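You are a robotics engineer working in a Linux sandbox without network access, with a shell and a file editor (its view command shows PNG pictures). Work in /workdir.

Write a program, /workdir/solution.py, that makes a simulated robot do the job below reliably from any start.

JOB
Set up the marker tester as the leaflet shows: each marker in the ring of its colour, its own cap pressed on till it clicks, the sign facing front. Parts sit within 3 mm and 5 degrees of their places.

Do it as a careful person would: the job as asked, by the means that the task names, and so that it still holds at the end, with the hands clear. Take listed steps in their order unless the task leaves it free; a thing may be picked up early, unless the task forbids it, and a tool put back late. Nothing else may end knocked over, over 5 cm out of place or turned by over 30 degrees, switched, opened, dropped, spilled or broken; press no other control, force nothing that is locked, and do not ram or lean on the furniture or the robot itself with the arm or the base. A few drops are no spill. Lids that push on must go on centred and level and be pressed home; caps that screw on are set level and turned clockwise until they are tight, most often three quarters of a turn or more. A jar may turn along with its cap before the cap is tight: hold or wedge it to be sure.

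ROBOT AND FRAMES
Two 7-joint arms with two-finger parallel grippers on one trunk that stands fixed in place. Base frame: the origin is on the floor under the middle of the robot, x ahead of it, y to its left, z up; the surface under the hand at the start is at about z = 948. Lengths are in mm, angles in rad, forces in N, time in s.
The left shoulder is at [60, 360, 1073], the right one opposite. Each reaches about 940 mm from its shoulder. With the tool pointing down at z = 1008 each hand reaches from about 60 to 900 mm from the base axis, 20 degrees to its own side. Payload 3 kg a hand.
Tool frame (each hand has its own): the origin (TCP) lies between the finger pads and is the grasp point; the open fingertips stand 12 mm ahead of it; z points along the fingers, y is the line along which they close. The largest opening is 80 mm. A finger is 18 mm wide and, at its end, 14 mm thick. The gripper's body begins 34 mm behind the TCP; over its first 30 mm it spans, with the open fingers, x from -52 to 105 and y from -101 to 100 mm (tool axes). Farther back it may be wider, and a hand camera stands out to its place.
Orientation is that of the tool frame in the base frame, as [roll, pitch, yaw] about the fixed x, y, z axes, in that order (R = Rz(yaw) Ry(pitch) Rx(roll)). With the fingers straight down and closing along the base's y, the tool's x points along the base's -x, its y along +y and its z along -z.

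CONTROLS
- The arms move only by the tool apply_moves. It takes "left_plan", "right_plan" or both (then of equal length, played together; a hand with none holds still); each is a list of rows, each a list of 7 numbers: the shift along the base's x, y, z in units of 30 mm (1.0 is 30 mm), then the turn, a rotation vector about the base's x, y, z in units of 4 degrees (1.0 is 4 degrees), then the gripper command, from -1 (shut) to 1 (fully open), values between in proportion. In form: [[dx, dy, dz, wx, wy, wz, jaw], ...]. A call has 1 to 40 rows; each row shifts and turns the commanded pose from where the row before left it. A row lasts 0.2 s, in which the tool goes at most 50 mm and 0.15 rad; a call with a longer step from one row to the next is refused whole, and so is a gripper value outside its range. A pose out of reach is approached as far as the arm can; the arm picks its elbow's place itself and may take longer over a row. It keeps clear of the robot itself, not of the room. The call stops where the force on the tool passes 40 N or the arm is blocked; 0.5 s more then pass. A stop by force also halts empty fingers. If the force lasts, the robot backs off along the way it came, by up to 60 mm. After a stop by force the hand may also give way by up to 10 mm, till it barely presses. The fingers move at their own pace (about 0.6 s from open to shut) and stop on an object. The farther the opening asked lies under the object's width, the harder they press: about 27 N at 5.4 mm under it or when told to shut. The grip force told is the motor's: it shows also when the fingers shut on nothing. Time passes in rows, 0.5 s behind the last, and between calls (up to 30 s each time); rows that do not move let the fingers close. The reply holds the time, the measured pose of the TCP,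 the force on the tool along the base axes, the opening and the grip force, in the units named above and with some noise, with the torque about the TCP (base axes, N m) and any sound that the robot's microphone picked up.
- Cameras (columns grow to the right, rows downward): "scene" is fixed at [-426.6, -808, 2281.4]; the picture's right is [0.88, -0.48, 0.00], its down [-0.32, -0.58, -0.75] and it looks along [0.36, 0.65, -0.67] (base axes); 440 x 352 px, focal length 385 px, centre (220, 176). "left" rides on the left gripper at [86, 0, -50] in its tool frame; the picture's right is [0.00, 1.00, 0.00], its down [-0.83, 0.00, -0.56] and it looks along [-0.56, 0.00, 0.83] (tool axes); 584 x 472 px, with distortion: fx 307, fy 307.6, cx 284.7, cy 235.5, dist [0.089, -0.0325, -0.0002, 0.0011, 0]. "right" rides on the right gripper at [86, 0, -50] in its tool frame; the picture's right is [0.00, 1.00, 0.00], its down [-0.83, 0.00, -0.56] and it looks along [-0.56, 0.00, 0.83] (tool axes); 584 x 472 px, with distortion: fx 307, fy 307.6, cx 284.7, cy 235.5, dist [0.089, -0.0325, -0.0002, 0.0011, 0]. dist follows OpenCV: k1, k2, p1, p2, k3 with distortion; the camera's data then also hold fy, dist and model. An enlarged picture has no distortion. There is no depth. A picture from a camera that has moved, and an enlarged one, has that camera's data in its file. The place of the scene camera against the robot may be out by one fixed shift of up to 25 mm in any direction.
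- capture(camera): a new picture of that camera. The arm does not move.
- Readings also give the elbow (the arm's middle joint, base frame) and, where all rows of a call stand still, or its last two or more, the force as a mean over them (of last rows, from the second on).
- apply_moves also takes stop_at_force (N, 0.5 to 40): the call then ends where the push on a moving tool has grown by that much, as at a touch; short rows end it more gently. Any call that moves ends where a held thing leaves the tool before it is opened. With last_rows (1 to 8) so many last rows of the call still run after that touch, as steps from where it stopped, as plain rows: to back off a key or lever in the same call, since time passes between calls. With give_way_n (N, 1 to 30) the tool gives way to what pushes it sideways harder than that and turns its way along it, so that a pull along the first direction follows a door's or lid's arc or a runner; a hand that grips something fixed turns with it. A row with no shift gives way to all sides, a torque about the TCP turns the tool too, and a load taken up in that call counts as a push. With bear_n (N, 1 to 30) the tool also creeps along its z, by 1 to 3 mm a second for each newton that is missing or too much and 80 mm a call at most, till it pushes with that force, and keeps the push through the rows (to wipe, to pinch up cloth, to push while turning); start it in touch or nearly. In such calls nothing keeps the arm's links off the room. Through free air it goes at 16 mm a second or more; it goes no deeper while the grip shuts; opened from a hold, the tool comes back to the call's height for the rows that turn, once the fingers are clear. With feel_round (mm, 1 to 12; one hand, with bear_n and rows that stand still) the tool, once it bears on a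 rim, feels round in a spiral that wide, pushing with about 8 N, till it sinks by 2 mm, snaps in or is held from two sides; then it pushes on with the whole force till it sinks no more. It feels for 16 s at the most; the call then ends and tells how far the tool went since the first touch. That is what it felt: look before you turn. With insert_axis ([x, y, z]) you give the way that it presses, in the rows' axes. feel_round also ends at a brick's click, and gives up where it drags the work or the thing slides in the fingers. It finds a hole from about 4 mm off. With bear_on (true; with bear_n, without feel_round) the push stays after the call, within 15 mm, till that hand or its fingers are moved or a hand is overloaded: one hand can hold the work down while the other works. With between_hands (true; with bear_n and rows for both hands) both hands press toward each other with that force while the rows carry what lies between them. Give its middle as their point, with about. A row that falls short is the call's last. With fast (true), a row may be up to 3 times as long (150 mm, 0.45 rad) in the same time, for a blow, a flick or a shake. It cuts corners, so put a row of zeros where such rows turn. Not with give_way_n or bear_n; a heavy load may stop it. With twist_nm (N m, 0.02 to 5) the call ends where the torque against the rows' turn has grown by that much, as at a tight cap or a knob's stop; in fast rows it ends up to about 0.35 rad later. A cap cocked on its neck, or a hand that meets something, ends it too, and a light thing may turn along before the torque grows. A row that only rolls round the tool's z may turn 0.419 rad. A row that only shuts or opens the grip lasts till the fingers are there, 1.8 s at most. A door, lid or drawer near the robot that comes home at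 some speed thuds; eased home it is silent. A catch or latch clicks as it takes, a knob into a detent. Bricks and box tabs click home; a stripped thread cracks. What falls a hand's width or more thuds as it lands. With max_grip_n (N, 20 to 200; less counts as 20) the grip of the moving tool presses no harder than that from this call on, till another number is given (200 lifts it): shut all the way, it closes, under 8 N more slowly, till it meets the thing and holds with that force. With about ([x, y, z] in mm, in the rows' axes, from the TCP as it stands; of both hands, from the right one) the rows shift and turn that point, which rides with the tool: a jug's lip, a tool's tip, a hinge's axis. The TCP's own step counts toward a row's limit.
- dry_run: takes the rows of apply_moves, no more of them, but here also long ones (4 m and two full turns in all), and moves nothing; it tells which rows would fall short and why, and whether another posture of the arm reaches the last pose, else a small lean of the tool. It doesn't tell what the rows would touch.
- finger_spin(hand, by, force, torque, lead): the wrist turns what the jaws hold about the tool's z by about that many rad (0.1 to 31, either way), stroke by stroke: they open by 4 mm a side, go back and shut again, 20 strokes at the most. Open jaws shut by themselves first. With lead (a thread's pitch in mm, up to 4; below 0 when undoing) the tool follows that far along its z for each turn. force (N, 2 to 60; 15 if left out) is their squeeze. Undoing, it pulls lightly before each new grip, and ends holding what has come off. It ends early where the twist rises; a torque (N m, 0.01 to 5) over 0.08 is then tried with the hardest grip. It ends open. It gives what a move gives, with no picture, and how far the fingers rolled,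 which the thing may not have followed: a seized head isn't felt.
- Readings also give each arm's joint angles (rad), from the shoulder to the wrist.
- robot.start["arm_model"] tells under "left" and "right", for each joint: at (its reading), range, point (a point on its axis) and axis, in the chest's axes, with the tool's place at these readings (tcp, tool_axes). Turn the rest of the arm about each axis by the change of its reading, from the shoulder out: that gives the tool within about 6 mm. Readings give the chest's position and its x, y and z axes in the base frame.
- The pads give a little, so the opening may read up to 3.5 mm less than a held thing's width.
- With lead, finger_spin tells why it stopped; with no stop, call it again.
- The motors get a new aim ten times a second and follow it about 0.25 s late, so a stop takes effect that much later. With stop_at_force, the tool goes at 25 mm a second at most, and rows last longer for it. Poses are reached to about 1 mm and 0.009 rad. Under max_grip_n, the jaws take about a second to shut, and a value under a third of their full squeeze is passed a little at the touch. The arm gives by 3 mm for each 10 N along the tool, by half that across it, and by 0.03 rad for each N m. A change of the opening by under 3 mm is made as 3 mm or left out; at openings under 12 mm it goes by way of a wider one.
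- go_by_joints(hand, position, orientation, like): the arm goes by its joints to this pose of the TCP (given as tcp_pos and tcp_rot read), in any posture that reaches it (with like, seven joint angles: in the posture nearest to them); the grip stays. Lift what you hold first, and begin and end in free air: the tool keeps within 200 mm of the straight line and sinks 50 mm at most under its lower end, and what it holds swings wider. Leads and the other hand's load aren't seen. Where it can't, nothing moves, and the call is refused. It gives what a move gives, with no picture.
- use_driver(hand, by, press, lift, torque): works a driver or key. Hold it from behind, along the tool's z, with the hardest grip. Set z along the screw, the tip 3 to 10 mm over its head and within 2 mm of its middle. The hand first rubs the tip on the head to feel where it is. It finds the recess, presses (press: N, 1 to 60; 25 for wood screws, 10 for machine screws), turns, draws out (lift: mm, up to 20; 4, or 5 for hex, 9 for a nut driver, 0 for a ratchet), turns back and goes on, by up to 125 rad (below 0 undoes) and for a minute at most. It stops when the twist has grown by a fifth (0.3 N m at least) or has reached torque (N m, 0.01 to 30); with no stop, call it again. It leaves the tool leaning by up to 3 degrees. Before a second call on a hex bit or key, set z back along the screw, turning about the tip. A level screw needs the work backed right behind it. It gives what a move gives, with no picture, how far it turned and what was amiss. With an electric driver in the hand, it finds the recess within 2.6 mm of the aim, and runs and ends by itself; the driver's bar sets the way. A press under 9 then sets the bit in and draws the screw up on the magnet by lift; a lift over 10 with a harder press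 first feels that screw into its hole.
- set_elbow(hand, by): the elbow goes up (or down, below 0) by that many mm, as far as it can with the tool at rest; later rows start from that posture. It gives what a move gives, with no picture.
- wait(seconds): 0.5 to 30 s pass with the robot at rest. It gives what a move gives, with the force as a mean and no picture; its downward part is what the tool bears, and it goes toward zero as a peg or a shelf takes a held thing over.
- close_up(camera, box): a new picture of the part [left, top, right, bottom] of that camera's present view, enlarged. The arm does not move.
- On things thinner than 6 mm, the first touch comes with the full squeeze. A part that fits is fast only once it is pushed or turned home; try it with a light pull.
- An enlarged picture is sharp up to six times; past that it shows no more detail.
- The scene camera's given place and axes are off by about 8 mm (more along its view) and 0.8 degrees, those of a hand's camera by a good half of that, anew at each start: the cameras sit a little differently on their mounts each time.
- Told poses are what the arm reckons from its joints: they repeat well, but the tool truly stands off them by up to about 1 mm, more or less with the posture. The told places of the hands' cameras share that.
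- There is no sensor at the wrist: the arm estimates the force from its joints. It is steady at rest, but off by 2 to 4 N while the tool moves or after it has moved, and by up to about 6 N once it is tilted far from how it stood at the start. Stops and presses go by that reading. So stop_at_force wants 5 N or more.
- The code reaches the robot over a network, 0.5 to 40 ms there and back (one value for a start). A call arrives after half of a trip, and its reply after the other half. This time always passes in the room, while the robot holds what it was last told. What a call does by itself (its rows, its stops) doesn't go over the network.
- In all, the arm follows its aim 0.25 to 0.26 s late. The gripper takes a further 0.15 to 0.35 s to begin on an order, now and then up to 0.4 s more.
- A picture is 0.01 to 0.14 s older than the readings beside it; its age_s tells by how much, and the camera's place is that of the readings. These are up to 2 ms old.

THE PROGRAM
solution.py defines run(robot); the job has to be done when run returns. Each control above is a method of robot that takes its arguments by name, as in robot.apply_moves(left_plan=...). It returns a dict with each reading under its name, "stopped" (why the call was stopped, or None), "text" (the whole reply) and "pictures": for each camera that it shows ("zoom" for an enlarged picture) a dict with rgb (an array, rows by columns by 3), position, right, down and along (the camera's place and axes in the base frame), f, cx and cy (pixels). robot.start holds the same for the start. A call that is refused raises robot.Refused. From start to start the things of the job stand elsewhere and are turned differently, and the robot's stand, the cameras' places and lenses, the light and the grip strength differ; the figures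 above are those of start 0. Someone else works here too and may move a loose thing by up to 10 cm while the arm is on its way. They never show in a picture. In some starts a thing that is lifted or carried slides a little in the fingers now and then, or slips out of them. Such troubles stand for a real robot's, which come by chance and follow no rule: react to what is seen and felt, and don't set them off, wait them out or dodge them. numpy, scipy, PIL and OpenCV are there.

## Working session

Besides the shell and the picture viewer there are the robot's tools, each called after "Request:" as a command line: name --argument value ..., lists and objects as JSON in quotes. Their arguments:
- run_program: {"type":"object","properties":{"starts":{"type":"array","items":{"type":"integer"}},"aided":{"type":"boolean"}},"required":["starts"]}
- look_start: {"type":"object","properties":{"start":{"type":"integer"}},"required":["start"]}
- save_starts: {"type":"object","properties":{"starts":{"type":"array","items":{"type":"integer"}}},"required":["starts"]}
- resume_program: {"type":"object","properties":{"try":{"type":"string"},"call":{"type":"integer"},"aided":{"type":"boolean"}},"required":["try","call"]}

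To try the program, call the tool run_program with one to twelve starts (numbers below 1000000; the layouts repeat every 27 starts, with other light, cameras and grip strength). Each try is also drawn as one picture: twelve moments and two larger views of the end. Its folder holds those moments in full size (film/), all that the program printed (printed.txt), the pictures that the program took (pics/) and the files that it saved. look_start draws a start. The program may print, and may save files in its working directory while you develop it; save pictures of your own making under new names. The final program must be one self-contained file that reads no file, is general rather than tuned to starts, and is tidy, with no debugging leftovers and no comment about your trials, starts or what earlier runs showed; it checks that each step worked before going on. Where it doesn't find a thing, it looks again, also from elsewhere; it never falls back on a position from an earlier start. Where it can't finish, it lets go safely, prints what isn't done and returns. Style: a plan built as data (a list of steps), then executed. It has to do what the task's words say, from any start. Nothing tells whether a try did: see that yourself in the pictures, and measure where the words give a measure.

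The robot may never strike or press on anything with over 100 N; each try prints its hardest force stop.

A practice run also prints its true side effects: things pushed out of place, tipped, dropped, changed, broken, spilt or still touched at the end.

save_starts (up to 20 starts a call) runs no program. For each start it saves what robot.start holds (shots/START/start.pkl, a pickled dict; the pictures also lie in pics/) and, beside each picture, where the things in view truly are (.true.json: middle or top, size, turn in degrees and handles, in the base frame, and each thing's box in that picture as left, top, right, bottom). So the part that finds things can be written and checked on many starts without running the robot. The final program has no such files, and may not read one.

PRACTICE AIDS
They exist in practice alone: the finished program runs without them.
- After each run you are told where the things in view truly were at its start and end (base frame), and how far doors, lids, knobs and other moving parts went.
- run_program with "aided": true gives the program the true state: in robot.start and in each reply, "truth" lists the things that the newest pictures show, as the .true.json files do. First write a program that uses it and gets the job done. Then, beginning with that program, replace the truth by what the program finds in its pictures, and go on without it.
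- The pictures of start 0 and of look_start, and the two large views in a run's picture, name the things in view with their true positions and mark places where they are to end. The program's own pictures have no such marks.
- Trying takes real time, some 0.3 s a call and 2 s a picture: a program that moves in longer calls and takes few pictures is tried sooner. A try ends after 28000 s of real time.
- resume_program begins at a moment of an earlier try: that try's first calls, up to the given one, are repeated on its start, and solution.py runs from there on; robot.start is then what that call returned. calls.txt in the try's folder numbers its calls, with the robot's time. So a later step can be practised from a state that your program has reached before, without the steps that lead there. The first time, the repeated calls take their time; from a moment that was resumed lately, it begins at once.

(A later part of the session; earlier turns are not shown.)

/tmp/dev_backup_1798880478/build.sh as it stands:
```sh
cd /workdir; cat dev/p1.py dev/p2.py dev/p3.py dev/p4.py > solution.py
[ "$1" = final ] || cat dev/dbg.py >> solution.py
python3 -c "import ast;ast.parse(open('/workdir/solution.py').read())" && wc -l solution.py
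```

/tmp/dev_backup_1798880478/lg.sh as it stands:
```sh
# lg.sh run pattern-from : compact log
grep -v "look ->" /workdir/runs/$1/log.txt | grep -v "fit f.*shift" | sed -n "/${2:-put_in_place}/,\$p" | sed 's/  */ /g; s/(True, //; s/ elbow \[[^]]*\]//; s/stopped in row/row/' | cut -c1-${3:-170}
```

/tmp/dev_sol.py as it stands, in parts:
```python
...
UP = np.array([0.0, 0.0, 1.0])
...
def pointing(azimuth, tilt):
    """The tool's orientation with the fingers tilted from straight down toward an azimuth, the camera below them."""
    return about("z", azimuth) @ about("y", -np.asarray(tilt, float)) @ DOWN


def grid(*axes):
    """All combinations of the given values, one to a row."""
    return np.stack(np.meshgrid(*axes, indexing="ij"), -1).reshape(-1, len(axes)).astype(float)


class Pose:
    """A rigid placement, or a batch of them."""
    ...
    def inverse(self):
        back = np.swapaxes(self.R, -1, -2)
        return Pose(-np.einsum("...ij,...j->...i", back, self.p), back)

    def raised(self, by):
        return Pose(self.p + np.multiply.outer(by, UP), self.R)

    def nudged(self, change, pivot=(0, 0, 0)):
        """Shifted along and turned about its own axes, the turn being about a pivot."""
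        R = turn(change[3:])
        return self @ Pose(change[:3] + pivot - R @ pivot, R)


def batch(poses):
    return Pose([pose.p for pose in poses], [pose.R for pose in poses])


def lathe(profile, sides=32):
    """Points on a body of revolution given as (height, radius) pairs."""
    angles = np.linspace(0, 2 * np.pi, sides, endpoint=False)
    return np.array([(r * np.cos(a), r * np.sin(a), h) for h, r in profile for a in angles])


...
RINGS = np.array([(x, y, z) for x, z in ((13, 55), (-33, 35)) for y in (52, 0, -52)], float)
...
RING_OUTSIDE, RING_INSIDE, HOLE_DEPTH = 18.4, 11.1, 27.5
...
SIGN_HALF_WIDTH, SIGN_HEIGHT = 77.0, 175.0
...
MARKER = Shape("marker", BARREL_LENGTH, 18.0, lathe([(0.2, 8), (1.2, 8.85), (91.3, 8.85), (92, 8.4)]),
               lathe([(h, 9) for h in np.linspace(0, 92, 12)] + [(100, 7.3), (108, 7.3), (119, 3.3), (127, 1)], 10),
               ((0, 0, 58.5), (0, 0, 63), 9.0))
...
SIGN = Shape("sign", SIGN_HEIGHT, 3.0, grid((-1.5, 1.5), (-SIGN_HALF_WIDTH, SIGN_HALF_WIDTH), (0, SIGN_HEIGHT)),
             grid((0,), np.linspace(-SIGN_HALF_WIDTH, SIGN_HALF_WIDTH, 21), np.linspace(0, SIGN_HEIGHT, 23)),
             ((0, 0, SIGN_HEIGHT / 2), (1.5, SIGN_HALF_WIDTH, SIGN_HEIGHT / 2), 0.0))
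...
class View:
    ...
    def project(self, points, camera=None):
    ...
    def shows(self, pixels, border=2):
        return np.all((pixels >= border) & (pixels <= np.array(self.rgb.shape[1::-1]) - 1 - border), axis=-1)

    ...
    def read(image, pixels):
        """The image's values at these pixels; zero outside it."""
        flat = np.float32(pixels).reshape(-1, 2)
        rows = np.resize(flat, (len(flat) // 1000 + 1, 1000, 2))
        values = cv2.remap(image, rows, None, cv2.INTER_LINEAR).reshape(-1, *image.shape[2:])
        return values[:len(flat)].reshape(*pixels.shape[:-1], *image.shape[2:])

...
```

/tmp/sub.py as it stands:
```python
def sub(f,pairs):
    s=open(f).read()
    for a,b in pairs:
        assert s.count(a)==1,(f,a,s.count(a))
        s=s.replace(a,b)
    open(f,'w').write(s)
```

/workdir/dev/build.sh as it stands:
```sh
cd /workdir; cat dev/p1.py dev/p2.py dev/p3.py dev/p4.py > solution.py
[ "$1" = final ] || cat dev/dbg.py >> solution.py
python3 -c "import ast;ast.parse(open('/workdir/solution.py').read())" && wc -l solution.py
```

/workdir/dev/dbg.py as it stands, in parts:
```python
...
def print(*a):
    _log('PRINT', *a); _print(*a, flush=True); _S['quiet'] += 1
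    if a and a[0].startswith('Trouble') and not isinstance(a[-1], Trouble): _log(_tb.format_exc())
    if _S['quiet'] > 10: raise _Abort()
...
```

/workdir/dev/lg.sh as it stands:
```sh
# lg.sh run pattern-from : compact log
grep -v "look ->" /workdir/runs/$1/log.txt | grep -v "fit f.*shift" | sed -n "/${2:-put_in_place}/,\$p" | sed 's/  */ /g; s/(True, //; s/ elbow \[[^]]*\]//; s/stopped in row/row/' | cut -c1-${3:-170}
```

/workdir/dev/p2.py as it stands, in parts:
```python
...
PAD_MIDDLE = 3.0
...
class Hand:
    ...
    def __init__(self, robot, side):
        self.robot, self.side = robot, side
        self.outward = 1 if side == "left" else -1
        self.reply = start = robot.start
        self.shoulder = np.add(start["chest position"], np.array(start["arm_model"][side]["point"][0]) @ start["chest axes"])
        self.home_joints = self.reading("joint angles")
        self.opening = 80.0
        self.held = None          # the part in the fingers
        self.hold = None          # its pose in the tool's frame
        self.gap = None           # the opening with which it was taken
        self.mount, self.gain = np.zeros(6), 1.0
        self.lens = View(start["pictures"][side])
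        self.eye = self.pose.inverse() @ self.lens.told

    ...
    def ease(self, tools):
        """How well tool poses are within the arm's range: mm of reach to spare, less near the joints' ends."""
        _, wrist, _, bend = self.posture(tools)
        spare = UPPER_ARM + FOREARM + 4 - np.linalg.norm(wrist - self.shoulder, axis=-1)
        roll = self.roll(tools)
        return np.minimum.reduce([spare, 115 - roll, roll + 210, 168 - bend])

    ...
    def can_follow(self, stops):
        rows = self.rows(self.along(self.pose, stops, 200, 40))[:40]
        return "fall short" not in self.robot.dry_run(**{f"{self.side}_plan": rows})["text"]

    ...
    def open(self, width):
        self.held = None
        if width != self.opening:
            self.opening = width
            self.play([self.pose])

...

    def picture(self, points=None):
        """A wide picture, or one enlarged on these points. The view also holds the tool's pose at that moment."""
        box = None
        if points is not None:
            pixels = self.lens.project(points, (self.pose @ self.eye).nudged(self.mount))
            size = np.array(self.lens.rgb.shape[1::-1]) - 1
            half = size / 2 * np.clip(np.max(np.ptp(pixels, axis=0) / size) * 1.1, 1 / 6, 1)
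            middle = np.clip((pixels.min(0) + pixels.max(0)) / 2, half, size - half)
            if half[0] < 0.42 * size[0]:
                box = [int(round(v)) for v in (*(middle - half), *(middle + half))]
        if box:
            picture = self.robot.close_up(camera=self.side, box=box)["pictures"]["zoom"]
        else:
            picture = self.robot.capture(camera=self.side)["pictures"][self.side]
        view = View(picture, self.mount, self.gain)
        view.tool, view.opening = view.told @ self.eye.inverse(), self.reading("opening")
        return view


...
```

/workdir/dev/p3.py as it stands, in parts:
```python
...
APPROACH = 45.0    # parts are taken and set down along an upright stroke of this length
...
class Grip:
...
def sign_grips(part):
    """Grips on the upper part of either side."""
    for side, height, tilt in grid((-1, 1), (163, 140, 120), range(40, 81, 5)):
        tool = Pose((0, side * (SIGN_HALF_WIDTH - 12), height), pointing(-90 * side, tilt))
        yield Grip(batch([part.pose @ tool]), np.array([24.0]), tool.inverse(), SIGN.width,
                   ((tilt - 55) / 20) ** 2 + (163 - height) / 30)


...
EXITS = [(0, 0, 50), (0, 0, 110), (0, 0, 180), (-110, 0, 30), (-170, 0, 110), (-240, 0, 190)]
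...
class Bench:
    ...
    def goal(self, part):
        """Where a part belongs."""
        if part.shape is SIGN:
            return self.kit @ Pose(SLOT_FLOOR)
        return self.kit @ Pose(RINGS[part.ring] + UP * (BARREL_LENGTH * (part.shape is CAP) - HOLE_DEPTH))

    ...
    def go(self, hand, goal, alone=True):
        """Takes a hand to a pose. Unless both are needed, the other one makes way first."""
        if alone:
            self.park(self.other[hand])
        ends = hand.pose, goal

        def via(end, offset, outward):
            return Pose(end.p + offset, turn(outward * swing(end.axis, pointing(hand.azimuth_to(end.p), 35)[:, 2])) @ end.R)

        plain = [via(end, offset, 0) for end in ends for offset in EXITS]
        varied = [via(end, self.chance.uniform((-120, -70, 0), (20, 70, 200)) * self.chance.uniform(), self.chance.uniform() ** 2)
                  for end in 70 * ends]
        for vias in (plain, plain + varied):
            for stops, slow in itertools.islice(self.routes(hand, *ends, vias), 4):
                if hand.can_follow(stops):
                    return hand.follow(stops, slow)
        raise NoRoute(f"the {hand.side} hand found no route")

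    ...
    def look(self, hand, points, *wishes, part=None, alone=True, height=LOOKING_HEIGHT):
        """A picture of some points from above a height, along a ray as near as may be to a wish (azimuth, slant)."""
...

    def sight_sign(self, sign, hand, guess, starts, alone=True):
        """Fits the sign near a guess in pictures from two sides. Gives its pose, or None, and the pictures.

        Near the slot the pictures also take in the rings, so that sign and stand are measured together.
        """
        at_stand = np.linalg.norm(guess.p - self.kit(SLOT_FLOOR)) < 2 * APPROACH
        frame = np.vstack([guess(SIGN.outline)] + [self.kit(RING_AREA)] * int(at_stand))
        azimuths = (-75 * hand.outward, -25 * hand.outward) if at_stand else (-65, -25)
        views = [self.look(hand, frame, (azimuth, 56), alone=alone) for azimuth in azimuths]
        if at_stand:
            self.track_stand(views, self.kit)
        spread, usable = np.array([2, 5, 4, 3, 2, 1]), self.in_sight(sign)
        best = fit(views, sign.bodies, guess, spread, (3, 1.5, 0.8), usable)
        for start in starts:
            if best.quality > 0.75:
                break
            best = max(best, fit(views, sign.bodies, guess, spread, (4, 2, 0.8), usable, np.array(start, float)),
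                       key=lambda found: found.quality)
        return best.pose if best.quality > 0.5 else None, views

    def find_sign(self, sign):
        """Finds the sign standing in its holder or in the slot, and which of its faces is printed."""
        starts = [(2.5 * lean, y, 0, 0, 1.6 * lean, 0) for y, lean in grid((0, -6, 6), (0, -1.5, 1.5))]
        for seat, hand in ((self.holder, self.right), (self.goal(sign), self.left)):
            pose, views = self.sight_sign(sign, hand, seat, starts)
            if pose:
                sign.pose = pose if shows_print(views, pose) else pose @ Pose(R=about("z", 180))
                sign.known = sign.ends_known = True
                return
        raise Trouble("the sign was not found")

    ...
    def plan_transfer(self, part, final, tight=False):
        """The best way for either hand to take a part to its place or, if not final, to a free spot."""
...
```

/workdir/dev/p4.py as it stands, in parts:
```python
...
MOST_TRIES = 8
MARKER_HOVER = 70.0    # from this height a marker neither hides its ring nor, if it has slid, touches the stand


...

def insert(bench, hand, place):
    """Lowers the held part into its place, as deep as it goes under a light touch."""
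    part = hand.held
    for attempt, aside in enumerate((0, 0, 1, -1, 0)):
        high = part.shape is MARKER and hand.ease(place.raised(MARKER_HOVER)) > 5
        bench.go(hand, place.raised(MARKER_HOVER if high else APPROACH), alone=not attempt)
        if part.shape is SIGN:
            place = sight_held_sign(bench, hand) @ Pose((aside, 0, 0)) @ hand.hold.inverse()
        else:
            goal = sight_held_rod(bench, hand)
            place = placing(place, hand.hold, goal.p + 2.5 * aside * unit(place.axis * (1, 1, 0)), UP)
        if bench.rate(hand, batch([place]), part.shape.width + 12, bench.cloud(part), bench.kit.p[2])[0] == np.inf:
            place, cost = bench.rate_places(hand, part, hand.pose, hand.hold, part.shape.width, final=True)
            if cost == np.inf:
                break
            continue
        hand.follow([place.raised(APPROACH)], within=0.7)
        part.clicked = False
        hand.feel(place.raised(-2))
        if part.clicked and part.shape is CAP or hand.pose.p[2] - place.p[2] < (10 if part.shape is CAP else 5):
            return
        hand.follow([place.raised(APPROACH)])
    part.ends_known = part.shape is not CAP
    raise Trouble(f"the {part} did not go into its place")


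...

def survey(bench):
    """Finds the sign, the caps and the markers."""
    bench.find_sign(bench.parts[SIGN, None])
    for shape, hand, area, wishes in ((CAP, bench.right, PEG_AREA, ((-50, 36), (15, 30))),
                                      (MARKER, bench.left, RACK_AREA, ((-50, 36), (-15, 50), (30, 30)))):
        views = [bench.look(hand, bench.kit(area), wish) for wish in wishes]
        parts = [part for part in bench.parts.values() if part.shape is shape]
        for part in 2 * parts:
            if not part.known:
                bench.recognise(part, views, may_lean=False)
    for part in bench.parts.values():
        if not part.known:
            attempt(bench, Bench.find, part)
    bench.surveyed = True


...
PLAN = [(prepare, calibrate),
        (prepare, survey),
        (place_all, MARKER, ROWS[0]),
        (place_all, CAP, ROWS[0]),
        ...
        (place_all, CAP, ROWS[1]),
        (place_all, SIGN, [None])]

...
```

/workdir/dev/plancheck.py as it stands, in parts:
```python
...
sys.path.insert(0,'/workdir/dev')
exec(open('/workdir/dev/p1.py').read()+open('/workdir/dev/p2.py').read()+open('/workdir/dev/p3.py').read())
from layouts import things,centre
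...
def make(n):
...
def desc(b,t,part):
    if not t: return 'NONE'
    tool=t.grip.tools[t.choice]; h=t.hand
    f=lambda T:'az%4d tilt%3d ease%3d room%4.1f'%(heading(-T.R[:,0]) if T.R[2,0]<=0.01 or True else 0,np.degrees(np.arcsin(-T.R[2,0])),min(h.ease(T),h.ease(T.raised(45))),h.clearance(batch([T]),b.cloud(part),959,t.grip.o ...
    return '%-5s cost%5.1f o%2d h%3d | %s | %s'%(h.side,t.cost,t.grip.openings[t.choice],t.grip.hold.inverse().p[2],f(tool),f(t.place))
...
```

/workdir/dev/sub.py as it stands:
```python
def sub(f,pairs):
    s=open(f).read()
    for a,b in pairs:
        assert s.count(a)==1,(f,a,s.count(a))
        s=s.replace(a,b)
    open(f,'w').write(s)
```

```bash
cd /workdir; sh dev/lg.sh 026_start71 'put_in_place' 220 | grep -n -B8 -A3 PRINT | head -70; echo ------; cat runs/026_start82/log.txt | sed -n '/put_in_place sign/,$p' | grep -v "fit f" | cut -c1-230 | head -60
```

```text
37-[ 186 200] tell_ends -> (np.True_, 'purple cap at [ 669.7 -147.3 968.2] tilt 90.0 head 92 err [ 0.7 -2.3 0.2] (tilt 90 yaw 92.0)')
38-[ 186 203] choose_transfer -> purple cap final=False right cost 16.3 open 31 pick [ 668.4 -133.9 975.9] az 82 tilt 1 place [598.3 92.6 975.9] az 162 tilt -0
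39-[ 197 211] accept -> (np.True_, 'purple cap at [ 669.8 -145.7 968.2] tilt 90.0 head 92 err [ 0.8 -0.7 0.2] (tilt 90 yaw 92.0)')
40-[ 201 214] feel -> touched=False off [-0.1 0.1 -0.1] F [-0.1, 0.1, -0.2]
41-[ 202 216] grip -> opening 18.2 at [ 668.3 -132.2 976.3] off [-0.1 0.1 0.4] call 166
42-[ 214 234] feel -> touched=False off [-0.1 0.5 1.4] F [0.9, -0.8, 2.3]
43-[ 216 237] choose_transfer -> purple cap final=True right cost 9.3 open 28 pick [598.8 93.8 976.6] az 162 tilt -30 place [ 746.4 57.4 1114.3] az 12 tilt 60
44-[ 219 240] accept -> (np.False_, 'purple cap at [611.3 89.7 968.4] tilt 89.9 head 162 err [-2.7 -5.3 0.4] (tilt 90 yaw 163.0)')
45:[ 219 240] PRINT Trouble: the purple cap is no longer where it was
46-[ 219 240] put_in_place purple cap call 178
47-[ 219 240] find purple cap
48-[ 234 252] accept -> (np.True_, 'purple cap at [614.8 94.5 968.2] tilt 90.0 head 163 err [ 0.8 -0.5 0.2] (tilt 90 yaw 163.0)')
--
80-[ 309 341] put_in_place blue cap call 243
81-[ 320 351] accept -> (np.True_, 'blue cap at [793. -68.4 968.2] tilt 90.0 head 135 err [ 0. -0.4 0.2] (tilt 90 yaw 135.0)')
82-[ 320 351] mouth_evidence -> 1.61
83-[ 320 351] tell_ends -> (np.True_, 'blue cap at [793. -68.4 968.2] tilt 90.0 head 135 err [ 0. -0.4 0.2] (tilt 90 yaw 135.0)')
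84-[ 320 353] choose_transfer -> blue cap final=False right cost 24.7 open 31 pick [789.2 -65.8 977.2] az 146 tilt 9 place [606.8 89.5 977.2] az 166 tilt 10
85-[ 342 368] accept -> (np.True_, 'blue cap at [793.2 -68.8 968.2] tilt 90.0 head 135 err [ 0.2 -0.8 0.2] (tilt 90 yaw 135.0)')
86-[ 346 370] feel -> touched=False off [0.4 0. 0.3] F [0.7, 0.6, 0.0]
87-[ 347 371] grip -> opening 18.4 at [789.6 -66.2 977.2] off [ 0.3 0.1 -0. ] call 264
88:[ 348 382] PRINT Trouble: the right hand found no route
89-[ 348 414] stopped: row 13 (right hand): the force on the tool changed by as much as was asked; the commanded pose now call 266
90-[ 369 414] feel -> touched=True off [ 0.4 0.1 74.7] F [0.3, 0.7, -0.1]
91-[ 371 417] put_in_place blue cap call 268
--
97-[ 397 441] accept -> (np.True_, 'blue cap at [794. -68.6 968.2] tilt 90.0 head 146 err [ 1. -0.6 -0.8] (tilt 90 yaw 146.0)')
98-[ 397 441] mouth_evidence -> 1.87
99-[ 397 441] tell_ends -> (np.True_, 'blue cap at [794. -68.6 968.2] tilt 90.0 head 146 err [ 1. -0.6 -0.8] (tilt 90 yaw 146.0)')
100-[ 397 442] choose_transfer -> blue cap final=False right cost 22.0 open 31 pick [786. -64.4 977.2] az 137 tilt 11 place [602.4 90.4 977.2] az 167 tilt 10
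101-[ 414 454] accept -> (np.True_, 'blue cap at [794. -68.4 968.2] tilt 90.0 head 146 err [ 1. -0.4 -0.8] (tilt 90 yaw 146.0)')
102-[ 420 458] feel -> touched=False off [ 0.7 -0. 1. ] F [0.3, 1.3, -0.6]
103-[ 420 459] feel -> touched=False off [ 0.2 0.3 -0.8] F [0.2, 0.9, -0.1]
104-[ 421 460] grip -> opening 18.4 at [786.2 -63.8 976.5] off [ 0.2 0.3 -0.7] call 300
105:[ 423 472] PRINT Trouble: the right hand found no route
106-[ 423 504] stopped: row 13 (right hand): the force on the tool changed by as much as was asked; the commanded pose now call 302
107-[ 443 504] feel -> touched=True off [ 0.3 -0.2 75. ] F [0.9, 1.0, 0.8]
108-[ 446 507] put_in_place blue cap call 304
--
112-[ 470 525] accept -> (np.True_, 'blue cap at [793.4 -70. 968.2] tilt 90.0 head 135 err [ 0.4 -1. -0.8] (tilt 90 yaw 135.0)')
113-[ 470 525] mouth_evidence -> 2.12
114-[ 470 525] tell_ends -> (np.True_, 'blue cap at [793.4 -70. 968.2] tilt 90.0 head 135 err [ 0.4 -1. -0.8] (tilt 90 yaw 135.0)')
115-[ 470 526] choose_transfer -> blue cap final=False right cost 27.7 open 28 pick [786.3 -64.3 977.2] az -44 tilt -10 place [602.5 90.6 977.2] az -14 tilt -10
116-[ 480 534] accept -> (np.True_, 'blue cap at [793. -70. 968.2] tilt 90.0 head 135 err [ 0. -1. -0.8] (tilt 90 yaw 135.0)')
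117-[ 485 537] feel -> touched=False off [-0.9 0.6 -0. ] F [1.1, 0.6, -0.3]
118-[ 486 539] grip -> opening 18.2 at [785.2 -63.7 977.2] off [-0.8 0.6 -0. ] call 330
119-[ 494 552] stopped: row 7 (right hand): the held thing left the tool; the commanded pose is now the measured one call 335
120:[ 496 552] PRINT Trouble: the blue cap slipped out of the fingers
121-[ 498 554] put_in_place blue cap call 337
122-[ 498 554] find blue cap
123-[ 510 564] accept -> (np.True_, 'blue cap at [604.5 111.6 968.2] tilt 90.0 head 163 err [ 0.5 -0.4 -0.8] (tilt 90 yaw 163.0)')
--
230-[ 830 990] sight_sign -> sign at [ 790. 57. 1125.8] tilt 0.6 head 88 err [ 1. -1. -0.2] (tilt 1 yaw 0.0)
231-[ 836 1000] feel -> touched=False off [-0.2 0.3 1.5] F [3.4, 2.3, 4.5]
232-[ 843 1009] track_stand -> True kit [740.99, 59.3, 958.45] yaw -0.04 truth [([740.0, 60.0, 986.0], -90.0)]
233-[ 843 1009] sight_sign -> sign at [ 786.1 59.5 1080.4] tilt 2.6 head -178 err [ 0.1 -0.5 -0.6] (tilt 3 yaw 0.0)
234-[ 854 1021] track_stand -> True kit [741.1, 59.18, 958.54] yaw -0.15 truth [([741.0, 60.0, 986.0], -90.0)]
235-[ 854 1022] sight_sign -> sign at [ 791.3 59.6 1080.9] tilt 0.8 head -5 err [ 0.3 -0.4 -0.1] (tilt 1 yaw 0.0)
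236-[ 856 1023] put_in_place -> DONE sign at [ 791.3 59.6 1080.9] tilt 0.8 head -5 err [ 0.3 -0.4 -0.1] (tilt 1 yaw 0.0)
237-[ 858 1025] set_elbow left q [0.202, -0.569, -0.234, 2.086, -0.124, 1.614, -0.002] -> [-36.1, 399.0, 1383.2] tcp moved 0.6
238:[ 866 1029] PRINT The marker tester is set up.
------
[  834  919] put_in_place sign call 559
[  834  919]    choose_transfer -> sign final=True right cost 13.9 open 24 pick [ 689.4 -121.4 1122.9] az -5 tilt 80 place [ 789.3   94.8 1158.6] az 90 tilt 80
[  844  927]     set_elbow right q [-1.415, -0.955, 1.614, 1.834, 2.813, 0.038, -1.831] elbow [84.0, -43.1, 1146.0] -> [100.9, -91.0, 1252.9] tcp moved 0.8
[  847  929]     set_elbow right q [-1.415, -0.953, 1.614, 1.834, 2.812, 0.038, -1.827] elbow [100.9, -91.0, 1252.9] -> [100.9, -91.0, 1252.9] tcp moved 0.1
[  848  930]     set_elbow right q [-1.419, -0.944, 1.616, 1.829, 2.84, 0.035, -1.866] elbow [100.0, -86.9, 1248.0] -> [102.2, -92.0, 1255.0] tcp moved 0.4
[  852  931]    feel -> touched=False off [ 0.5  0.3 -0.2] F [-1.5, 0.4, 0.9]
[  853  933]    grip -> opening 3.1 at [ 690.  -121.1 1122.6] off [ 0.6  0.3 -0.3] elbow [95.1, -55.0, 1186.1] call 571
[  855  937]     set_elbow right q [-1.417, -0.958, 1.613, 1.831, 2.838, 0.033, -1.847] elbow [91.0, -63.0, 1205.0] -> [102.0, -90.1, 1252.0] tcp moved 0.1
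[  859  944]     set_elbow right q [-2.047, -0.318, 2.541, 1.546, 2.33, -0.297, -2.11] elbow [176.1, -237.1, 1351.9] -> [176.1, -235.8, 1352.0] tcp moved 0.4
[  862  947]     set_elbow right q [-2.419, -0.346, 2.876, 1.335, 2.831, -0.391, -2.766] elbow [210.8, -255.9, 1343.1] -> [210.8, -255.9, 1343.1] tcp moved 0.0
[  864  949]     set_elbow right q [-2.405, -0.353, 2.868, 1.326, 2.82, -0.401, -2.759] elbow [210.9, -253.0, 1342.0] -> [210.9, -253.0, 1342.0] tcp moved 0.5
[  865  952]     set_elbow right q [-2.416, -0.353, 2.878, 1.323, 2.84, -0.4, -2.786] elbow [212.0, -254.0, 1342.1] -> [212.0, -254.0, 1342.1] tcp moved 0.3
[  867  954]     set_elbow right q [-2.409, -0.354, 2.873, 1.321, 2.836, -0.401, -2.779] elbow [212.0, -253.1, 1341.9] -> [212.0, -253.1, 1341.9] tcp moved 0.3
[  868  956]     set_elbow right q [-2.403, -0.354, 2.869, 1.325, 2.833, -0.4, -2.773] elbow [211.0, -252.9, 1342.1] -> [211.0, -252.9, 1342.1] tcp moved 0.2
[  870  959]     set_elbow right q [-2.405, -0.353, 2.873, 1.326, 2.833, -0.396, -2.78] elbow [211.0, -252.9, 1342.1] -> [211.0, -252.9, 1342.1] tcp moved 0.3
[  871  961]     set_elbow right q [-2.402, -0.356, 2.871, 1.323, 2.831, -0.398, -2.777] elbow [211.1, -252.0, 1341.2] -> [211.1, -252.0, 1341.2] tcp moved 0.2
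[  872  961] PRINT Trouble: the right hand did not get where it was sent
[  875  966]     set_elbow right q [-1.417, -0.944, 1.618, 1.831, 2.824, 0.038, -1.864] elbow [102.1, -92.4, 1254.9] -> [102.1, -92.4, 1254.9] tcp moved 0.3
[  878  970]    feel -> touched=False off [0.5 0.3 0.7] F [-2.2, 1.3, 3.8]
[  881  974]     set_elbow right q [-1.424, -0.948, 1.616, 1.822, 2.875, 0.031, -1.913] elbow [92.1, -63.2, 1206.0] -> [104.0, -92.1, 1255.0] tcp moved 0.1
[  887  978]     set_elbow right q [-0.658, -0.6, 0.361, 2.082, 0.202, 1.63, -0.342] elbow [26.9, -192.0, 1350.9] -> [-12.9, -266.9, 1377.2] tcp moved 0.6
[  890  980]     set_elbow right q [-0.442, -0.571, 0.213, 2.091, 0.115, 1.613, -0.262] elbow [-14.8, -266.1, 1377.1] -> [-26.0, -300.0, 1381.9] tcp moved 0.3
[  891  980] put_in_place sign call 602
[  894  982]     set_elbow right q [-0.014, 0.417, 0.723, 1.351, -0.723, 1.559, 1.618] elbow [257.1, -321.1, 1331.1] -> [245.1, -308.0, 1337.0] tcp moved 1.0
[  897  984]     set_elbow right q [0.387, 0.63, 0.351, 0.993, -0.738, 1.634, 1.717] elbow [291.9, -251.1, 1276.0] -> [280.1, -240.0, 1283.0] tcp moved 0.6
[  900  986]    look -> v68 right [ 713.   -49.  1170.7] az -60 tilt 31 elbow [279.0, -240.0, 1283.0] dz 3 q [0.389, 0.628, 0.351]
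[  902  988]    look -> v69 right [ 648.4  -81.2 1191.5] az -20 tilt 31 elbow [158.0, -314.1, 1381.0] dz 1 q [0.099, 0.089, 0.452]
[  902  988]    sight_sign -> sign at [ 755.4 -119.4 1047. ] tilt 0.0 head 39 err [-0.6  0.6  1. ] (tilt 0 yaw -90.0)
[  902  988]    find_sign -> sign at [ 755.4 -119.4 1047. ] tilt 0.0 head 39 err [-0.6  0.6  1. ] (tilt 0 yaw -90.0) faces 90
[  902  988]    choose_transfer -> sign final=True right cost 12.9 open 24 pick [ 690.4 -119.4 1122.6] az 0 tilt 80 place [ 789.3   94.8 1158.6] az 90 tilt 80
[  910  994]     set_elbow right q [1.553, 0.564, -1.148, 2.171, 0.63, -0.546, 0.056] elbow [114.2, -109.9, 1276.9] -> [139.0, -163.9, 1322.1] tcp moved 0.3
[  912  995]     set_elbow right q [1.506, 0.522, -1.075, 2.157, 0.689, -0.571, -0.037] elbow [139.0, -163.9, 1322.1] -> [144.9, -174.1, 1326.9] tcp moved 0.3
[  916  997]    feel -> touched=False off [-0.1 -0.3  0.1] F [0.2, 0.6, -0.1]
[  917  999]    grip -> opening 3.1 at [ 690.4 -119.8 1122.9] off [ 0.  -0.4  0.3] elbow [140.1, -127.9, 1288.0] call 620
[  918 1003]     set_elbow right q [1.557, 0.564, -1.152, 2.169, 0.639, -0.536, 0.044] elbow [124.9, -141.0, 1306.9] -> [138.2, -164.2, 1322.1] tcp moved 0.2
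[  923 1011]     set_elbow right q [1.534, 0.305, -1.316, 2.007, -0.667, -0.166, 0.874] elbow [137.1, -233.0, 1364.0] -> [144.1, -248.1, 1368.0] tcp moved 0.6
[  928 1017]     set_elbow right q [0.227, 0.199, 0.265, 1.833, 0.288, 0.119, -0.421] elbow [191.9, -307.2, 1366.9] -> [191.9, -307.2, 1366.9] tcp moved 0.1
[  934 1027]     set_elbow right q [0.086, 0.593, 0.489, 1.192, 0.864, 0.801, -1.302] elbow [301.8, -318.0, 1288.9] -> [292.9, -301.1, 1293.9] tcp moved 1.1
[  940 1035]     set_elbow right q [0.103, 0.949, 0.628, 0.833, 0.929, 1.005, -1.576] elbow [349.0, -281.0, 1203.0] -> [349.0, -281.0, 1203.0] tcp moved 0.4
[  947 1044]    look -> v70 left [ 709.5  323.2 1274.8] az -70 tilt 31 elbow [204.0, 361.0, 1365.9] dz 1 q [0.169, 0.206, -0.309]
[  950 1049]    look -> v71 left [ 604.4  218.3 1275.2] az -20 tilt 31 elbow [48.9, 366.0, 1399.0] dz 0 q [0.279, -0.291, -0.033]
[  950 1049]    track_stand -> True kit [739.01, 160.18, 960.38] yaw -0.12 truth [([741.0, 160.0, 986.0], -90.0)]
[  950 1050]    sight_sign -> sign at [ 787.4  161.  1127.5] tilt 0.3 head -68 err [-1.6 -0.   0.5] (tilt 0 yaw 0.0)
[  951 1053]     set_elbow right q [0.108, 0.949, 0.625, 0.824, 0.92, 1.009, -1.573] elbow [349.1, -280.0, 1201.9] -> [349.1, -280.0, 1201.9] tcp moved 0.0
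[  953 1056]     set_elbow right q [0.106, 0.949, 0.625, 0.827, 0.922, 1.007, -1.574] elbow [349.1, -280.0, 1201.9] -> [349.1, -280.0, 1201.9] tcp moved 0.0
[  957 1061]    feel -> touched=False off [0.4 0.2 1.4] F [2.6, 0.6, 5.5]
[  964 1070]    look -> v72 left [ 715.9  303.9 1229.9] az -70 tilt 31 elbow [203.9, 355.0, 1366.2] dz 1 q [0.195, 0.204, -0.284]
[  966 1073]    look -> v73 left [ 636.9  235.1 1230.1] az -30 tilt 31 elbow [83.0, 364.1, 1399.0] dz -0 q [0.314, -0.19, -0.127]
[  966 1073]    track_stand -> True kit [739.5, 159.34, 960.13] yaw -0.16 truth [([741.0, 160.0, 986.0], -90.0)]
[  966 1073]    sight_sign -> sign at [ 787.4  159.3 1082.1] tilt 0.9 head 178 err [-0.6 -0.7  1.1] (tilt 1 yaw 0.0)
[  968 1075]     set_elbow right q [0.213, 0.876, 0.356, 0.866, 1.168, 1.061, -1.621] elbow [345.9, -286.1, 1212.0] -> [339.9, -269.9, 1215.8] tcp moved 1.3
[  969 1075]    put_in_place -> DONE sign at [ 787.4  159.3 1082.1] tilt 0.9 head 178 err [-0.6 -0.7  1.1] (tilt 1 yaw 0.0)
[  980 1082] PRINT The marker tester is set up.
```

```bash
cd /workdir; cat > /tmp/t.py <<'E'
import sys; sys.argv=['x']
exec(open('/workdir/dev/plancheck.py').read().split("if __name__")[0])
b=make(0); h=b.left; part=b.parts[MARKER,3]; goal=b.goal(part)
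for tilt in range(25,61,5):
    R=pointing(0,tilt); tool=Pose((92-14)*UP-PAD_MIDDLE*R[:,2],R); place=goal@tool
    out=[]
    for ht in (70,58,45):
        px=h.lens.project(goal.raised(HOLE_DEPTH)(lathe([(0,RING_OUTSIDE)],16)),place.raised(ht)@h.eye)
        out.append('%d: rows %.0f..%.0f mid %.0f'%(ht,px[:,1].min(),px[:,1].max(),h.lens.project(goal.raised(HOLE_DEPTH).p,place.raised(ht)@h.eye)[1]))
    print(tilt,out)
E
python3 /tmp/t.py; for d in runs/026_*; do grep -h "choose_transfer -> .* marker final=True" $d/log.txt | sed 's/.*place/place/; s/.*tilt/tilt/'; done | sort | uniq -c; grep -h -A1 "sight_held_rod pad" runs/026_start76/log.txt | head; grep "choose_transfer -> red marker" runs/026_start76/log.txt
```

```text
25 ['70: rows 77..142 mid 113', '58: rows 95..158 mid 130', '45: rows 115..177 mid 150']
30 ['70: rows 55..125 mid 94', '58: rows 76..143 mid 113', '45: rows 100..163 mid 136']
35 ['70: rows 31..106 mid 74', '58: rows 56..126 mid 96', '45: rows 84..149 mid 121']
40 ['70: rows 5..87 mid 52', '58: rows 34..110 mid 78', '45: rows 68..135 mid 107']
45 ['70: rows -24..66 mid 28', '58: rows 11..92 mid 58', '45: rows 51..121 mid 92']
50 ['70: rows -57..43 mid 2', '58: rows -15..73 mid 37', '45: rows 33..106 mid 76']
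55 ['70: rows -96..18 mid -28', '58: rows -43..53 mid 15', '45: rows 14..90 mid 60']
60 ['70: rows -140..-10 mid -61', '58: rows -75..31 mid -10', '45: rows -5..74 mid 43']
      1 tilt 35
     47 tilt 40
     15 tilt 45
     10 tilt 50
[  115  121] sight_held_rod pad at 77.4
[  115  121]       fit f65 v[26] blue q0.93 m0.35 shift [ 0.5  0.5 -1. ] turn [ 0.3 -0.1 -0. ]
--
[  145  154] sight_held_rod pad at 78.7
[  145  154]       fit f69 v[29] black q0.88 m0.35 shift [ 0.5  1.2 -0.7] turn [ 0.8 -0.1  0. ]
--
[  174  186] sight_held_rod pad at 82.3
[  174  187]       fit f73 v[32] purple q0.90 m0.30 shift [ 0.3  0.6 -0.9] turn [ 0.5 -0.  -0. ]
--
[  203  218] sight_held_rod pad at 36.0
[  375  424]    choose_transfer -> red marker final=True left cost 7.5 open 30 pick [ 787.2  284.9 1040.3] az 0 tilt 50 place [ 705.8  162.8 1047.4] az -20 tilt 50
[  437  484]    choose_transfer -> red marker final=True left cost 7.9 open 26 pick [578.9 104.4 977.6] az 160 tilt -45 place [ 700.6  166.4 1049.2] az -30 tilt 45
```

```bash
cd /workdir; for d in runs/026_* runs/023_*; do echo "$d $(sed -n '/put_in_place sign/,$p' $d/log.txt | grep -m1 choose_transfer | sed 's/.*final=True//; s/  */ /g') | $(sed -n '/put_in_place sign/,$p' $d/log.txt | sed -n '1,/grip ->/p' | grep set_elbow | tail -1 | sed 's/.* q //; s/elbow.*//')"; done
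```

```text
runs/026_start56  right cost 9.2 open 24 pick [ 690. -272.2 1121.4] az -1 tilt 55 place [ 789.8 -55.2 1157.6] az 90 tilt 55 | [0.07, -0.042, -0.04, 2.206, -1.002, 0.026, 1.028] 
runs/026_start71  right cost 9.9 open 24 pick [ 689.9 -222.6 1120.8] az -2 tilt 60 place [ 790.3 -5.9 1156.4] az 90 tilt 60 | 
runs/026_start72  right cost 9.6 open 24 pick [ 689.5 -222.2 1120.9] az -1 tilt 60 place [ 789.8 -4.9 1157. ] az 90 tilt 60 | [1.325, 0.106, -1.138, 2.114, -1.011, 0.002, 1.119] 
runs/026_start73  right cost 13.9 open 24 pick [ 689.8 -122.7 1121.2] az -5 tilt 80 place [ 789.9 95. 1157.5] az 90 tilt 80 | [-1.613, -0.539, 2.023, 2.175, 0.644, -0.565, 0.042] 
runs/026_start76  right cost 11.6 open 24 pick [ 689.7 -171.6 1121.3] az -2 tilt 70 place [ 790.2 45. 1157.7] az 90 tilt 70 | [-1.789, -0.264, 2.243, 2.169, 0.906, -0.464, -0.466] 
runs/026_start78  right cost 9.3 open 24 pick [ 690.1 -271.7 1121.2] az -1 tilt 55 place [ 789.9 -54.9 1157.4] az 90 tilt 55 | [0.063, -0.042, -0.03, 2.21, -0.962, 0.026, 0.995] 
runs/026_start81  right cost 10.2 open 24 pick [ 689.3 -222.1 1122. ] az -2 tilt 60 place [ 789.6 -5.4 1158. ] az 90 tilt 60 | 
runs/026_start82  right cost 13.9 open 24 pick [ 689.4 -121.4 1122.9] az -5 tilt 80 place [ 789.3 94.8 1158.6] az 90 tilt 80 | [-1.419, -0.944, 1.616, 1.829, 2.84, 0.035, -1.866] 
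runs/026_start83  right cost 9.2 open 24 pick [ 689.3 -271.2 1120.7] az -1 tilt 55 place [ 789.2 -54.7 1157.1] az 90 tilt 55 | [0.007, -0.045, 0.024, 2.215, -0.962, 0.023, 0.991] 
runs/026_start86  right cost 11.6 open 24 pick [ 689.3 -172. 1120.7] az -2 tilt 70 place [ 790. 45. 1157.4] az 90 tilt 70 | [-1.738, -0.274, 2.18, 2.183, 0.86, -0.454, -0.405] 
runs/026_start89  right cost 10.2 open 24 pick [ 689.3 -221.9 1121. ] az -2 tilt 60 place [ 789.8 -5.1 1157. ] az 90 tilt 60 | [0.204, -0.571, -0.237, 2.087, -0.124, 1.618, -0.002] 
runs/026_start94  right cost 14.0 open 24 pick [ 689.9 -122.3 1121.1] az -5 tilt 80 place [ 790.1 94.8 1157.1] az 90 tilt 80 | [-1.614, -0.534, 2.026, 2.176, 0.635, -0.564, 0.038] 
runs/023_start56  | sed: can't read runs/023_start56/log.txt: No such file or directory
sed: can't read runs/023_start56/log.txt: No such file or directory
```

```bash
cd /workdir; mkdir -p dev/bak026; cp dev/p?.py dev/dbg.py dev/bak026/; cat > /tmp/e.py <<'E'
import sys; sys.path.insert(0,'/workdir/dev')
from sub import sub
sub('dev/p2.py',[
("""        self.gap = None           # the opening with which it was taken
""","""        self.gap = None           # the opening with which it was taken
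        self.trail = []           # the poses by way of which it last came
"""),
("""    def picture(self, points=None):
""","""    def pixels(self, points, tool):
        \"\"\"Where the camera shows these points with the tool at this pose.\"\"\"
        return self.lens.project(points, (tool @ self.eye).nudged(self.mount))

    def picture(self, points=None):
"""),
("pixels = self.lens.project(points, (self.pose @ self.eye).nudged(self.mount))","pixels = self.pixels(points, self.pose)"),
])
sub('dev/p3.py',[
("""        plain = [via(end, offset, 0) for end in ends for offset in EXITS]
""","""        plain = [via(end, offset, 0) for end in ends for offset in EXITS] + hand.trail
"""),
("""                if hand.can_follow(stops):
""","""                if hand.can_follow(stops):
                    hand.trail = [ends[0], *stops[:-1]]
"""),
("""    for side, height, tilt in grid((-1, 1), (163, 140, 120), range(40, 81, 5)):
        tool = Pose((0, side * (SIGN_HALF_WIDTH - 12), height), pointing(-90 * side, tilt))
        yield Grip(batch([part.pose @ tool]), np.array([24.0]), tool.inverse(), SIGN.width,
                   ((tilt - 55) / 20) ** 2 + (163 - height) / 30)
""","""    for side, tilt in grid((-1, 1), range(40, 81, 5)):
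        tool = Pose((0, side * (SIGN_HALF_WIDTH - 12), SIGN_HEIGHT - 12), pointing(-90 * side, tilt))
        yield Grip(batch([part.pose @ tool]), np.array([24.0]), tool.inverse(), SIGN.width, ((tilt - 55) / 14) ** 2)
"""),
('''"""Grips on the upper part of either side."""''','''"""Grips on either upper corner."""'''),
("def sight_sign(self, sign, hand, guess, starts, alone=True):","def sight_sign(self, sign, hand, guess, starts, alone=True, aside=0):"),
("""        azimuths = (-75 * hand.outward, -25 * hand.outward) if at_stand else (-65, -25)
        views = [self.look(hand, frame, (azimuth, 56), alone=alone) for azimuth in azimuths]
""","""        azimuths = (-75 * hand.outward, -25 * hand.outward) if at_stand else (-25, -65)
        views = [self.look(hand, frame, (azimuth + aside, 56), alone=alone) for azimuth in azimuths]
"""),
("""        for seat, hand in ((self.holder, self.right), (self.goal(sign), self.left)):
            pose, views = self.sight_sign(sign, hand, seat, starts)
""","""        for aside, (seat, hand) in itertools.product((0, -20), ((self.holder, self.right), (self.goal(sign), self.left))):
            pose, views = self.sight_sign(sign, hand, seat, starts, aside=aside)
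"""),
])
sub('dev/p4.py',[
("""MARKER_HOVER = 70.0    # from this height a marker neither hides its ring nor, if it has slid, touches the stand
""","""MARKER_HOVERS = (70.0, 58.0)    # held so high, a marker neither hides its ring nor, if it has slid, touches the stand
"""),
("""def insert(bench, hand, place):
""","""def hovering(bench, hand, place):
    \"\"\"Where to hold a part while its place is measured: a marker as high as the reach and the camera's view allow.\"\"\"
    for height in MARKER_HOVERS if hand.held.shape is MARKER else ():
        tool = place.raised(height)
        if hand.ease(tool) > 5 and hand.lens.shows(hand.pixels(bench.kit(RINGS[hand.held.ring]), tool), 20):
            return tool
    return place.raised(APPROACH)


def insert(bench, hand, place):
"""),
("""        high = part.shape is MARKER and hand.ease(place.raised(MARKER_HOVER)) > 5
        bench.go(hand, place.raised(MARKER_HOVER if high else APPROACH), alone=not attempt)
""","""        bench.go(hand, hovering(bench, hand, place), alone=not attempt)
"""),
("""def survey(bench):
    \"\"\"Finds the sign, the caps and the markers.\"\"\"
    bench.find_sign(bench.parts[SIGN, None])
""","""def find_sign(bench):
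    bench.find_sign(bench.parts[SIGN, None])


def survey(bench):
    \"\"\"Finds the caps and the markers.\"\"\"
"""),
("""        (prepare, survey),
""","""        (prepare, find_sign),
        (prepare, survey),
"""),
("""        (place_all, SIGN, [None])]""","""        (prepare, find_sign),
        (place_all, SIGN, [None])]"""),
])
E
python3 /tmp/e.py && sh dev/build.sh && timeout 500 python3 dev/plancheck.py 0 1 2 3 4 5 6 7 2>&1 | grep -E "==|sign"; cat > /tmp/t.py <<'E'
import sys; sys.argv=['x']
exec(open('/workdir/dev/plancheck.py').read().split("if __name__")[0])
for Y in (10,60,110,160):
    b=make(0); d=Pose((0,Y-b.kit.p[1],0)); b.kit=d@b.kit
    for p in b.parts.values(): p.pose=b.goal(p) if p.shape is not SIGN else b.holder
    s=b.parts[SIGN,None]
    print(Y,desc(b,b.plan_transfer(s,True),s))
E
python3 /tmp/t.py
```

```text
1736 solution.py
== layout 0 [741.  60. 959.]
sign           up  final right cost  9.7 o24 h163 | az   0 tilt 59 ease102 room30.0 | az  89 tilt 59 ease 20 room18.5 0.1s
== layout 1 [741. 160. 959.]
sign           up  final right cost 15.1 o24 h163 | az   0 tilt 75 ease 94 room30.0 | az  89 tilt 75 ease  9 room20.3 0.0s
== layout 2 [741.  10. 959.]
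sign           up  final right cost  9.1 o24 h163 | az   0 tilt 55 ease106 room30.0 | az  89 tilt 55 ease 24 room18.2 0.1s
== layout 3 [741. 110. 959.]
== layout 4 [741.  10. 959.]
== layout 5 [741. 110. 959.]
== layout 6 [741.  60. 959.]
== layout 7 [741.  10. 959.]
10 right cost  9.0 o24 h163 | az   0 tilt 55 ease106 room30.0 | az  89 tilt 55 ease 23 room18.2
60 right cost  9.8 o24 h163 | az   0 tilt 59 ease102 room30.0 | az  89 tilt 59 ease 20 room18.5
110 right cost 11.3 o24 h163 | az   0 tilt 65 ease 98 room30.0 | az  89 tilt 65 ease 14 room19.0
160 right cost 14.8 o24 h163 | az   0 tilt 75 ease 94 room30.0 | az  89 tilt 75 ease  9 room20.3
```

```bash
cd /workdir; sh dev/build.sh final; python3 - <<'E'
import ast,re,collections
s=open('/workdir/solution.py').read()
t=ast.parse(s)
names=collections.Counter(re.findall(r'[A-Za-z_][A-Za-z_0-9]*',s))
defs=set()
for n in ast.walk(t):
    if isinstance(n,(ast.FunctionDef,ast.ClassDef)): defs.add(n.name)
    if isinstance(n,ast.Name) and isinstance(n.ctx,ast.Store): defs.add(n.id)
    if isinstance(n,ast.Attribute) and isinstance(n.ctx,ast.Store): defs.add(n.attr)
    if isinstance(n,ast.arg): defs.add(n.arg)
    if isinstance(n,ast.alias): defs.add(n.asname or n.name)
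print('once:',[d for d in defs if names[d]<2])
print('long:',[(i+1,len(l)) for i,l in enumerate(s.split('\n')) if len(l)>125])
print([l for l in s.split('\n') if re.search(r'truth|open\(.*[\'"]|pickle|trial|start \d|debug',l)])
E
python3 -m pyflakes solution.py 2>&1 | head; grep -n "#" solution.py | cut -c1-170 | head -60
```

```text
1635 solution.py
once: ['__call__', '__str__', 'SLOT_DEPTH', '__matmul__']
long: [(493, 127), (847, 126), (954, 126), (1010, 130), (1137, 128), (1179, 132)]
['        def gaps(trial):', '            moved = guess.nudged(trial, pivot)', '        def residuals(trial):', '            gap = gaps(trial) / (0.25 * reach)', '            return np.append(0.5 * np.sign(gap) * np.sqrt(np.log1p(gap * gap)), trial / spread)', '    hand.open(min(max(hand.reading("opening"), 11) + 13, 80))']
python3.13: No module named pyflakes
17:# ---------------------------------------------------------------- geometry
125:# ---------------------------------------------------------------- the kit's shapes
126:# The kit's frame lies under the middle of the stand, on the board; x points to its back, y to the left.
154:    length: float          # of the coloured body
155:    width: float           # between the fingers
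156:    outline: np.ndarray    # corners of the coloured body
157:    surface: np.ndarray    # points on the whole part
158:    core: tuple            # the room that it needs when carried, as a rounded box: middle, half sizes, radius
178:    pose: Pose = None      # where it was last seen or felt
179:    known: bool = False    # whether it is believed to be there still
181:    clicked: bool = False  # whether it was heard to click while it was held
220:# ---------------------------------------------------------------- vision
224:        "blue": (225, 26, 0.24), "purple": (293, 38, 0.22)}    # middle, half range, least saturation
343:    quality: float = 0.0    # the share of the outline in view that has an edge where the pose puts it
344:    ends: float = 0.0       # the same share at that end of a rod which fits worse
531:# ---------------------------------------------------------------- arms
534:ELBOW_PLAY = 0.27    # how far, as a slope, a raised elbow may still be to either side of its highest place
536:NECK_GRIP = 106.0    # where the pads are on a marker that has slid off its barrel
537:HAND_BOXES = [(Pose((-39.5, 0, -65.5)), (13.5, 22, 20.5)),             # behind the palm
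538:              (Pose((96, 0, -68), about("y", -34)), (15, 15, 15)),     # camera
539:              (Pose((56, 0, -85), about("y", -25)), (34, 6, 6))]       # its stalk
545:FAR = 30.0    # a clearance beyond which nothing is gained
546:TOUCH = 8.0    # N
547:STRETCH = 12    # rows of a route after which the elbow is looked after
590:        self.held = None          # the part in the fingers
591:        self.hold = None          # its pose in the tool's frame
592:        self.gap = None           # the opening with which it was taken
593:        self.trail = []           # the poses by way of which it last came
613:    # -- the arm as a model
686:    # -- moving
771:    # -- looking
808:# ---------------------------------------------------------------- grips
810:APPROACH = 45.0    # parts are taken and set down along an upright stroke of this length
811:STAGING = grid((-130,), (-70, -20, 30, 80), (0,))    # free places on the board for changing the grip
816:    tools: Pose       # tool poses that all give this hold
887:    final: bool    # to the part's own place, not to a free spot
895:# ---------------------------------------------------------------- the bench: what is known, and getting about on it
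900:RECOGNISED = 0.55    # the quality of a fit from which a thing counts as found
905:RING_VIEWS = [(0, 12, 250, 270), (0, 12, 250, -270), (-45, 46, 195, 0),    # aside, slant, height, further breadth taken in
963:    # -- routes
1026:    # -- looking
1235:    # -- choosing grips
1319:# ---------------------------------------------------------------- handling
1322:MARKER_HOVERS = (70.0, 58.0)    # held so high, a marker neither hides its ring nor, if it has slid, touches the stand
1572:# ---------------------------------------------------------------- the plan
```

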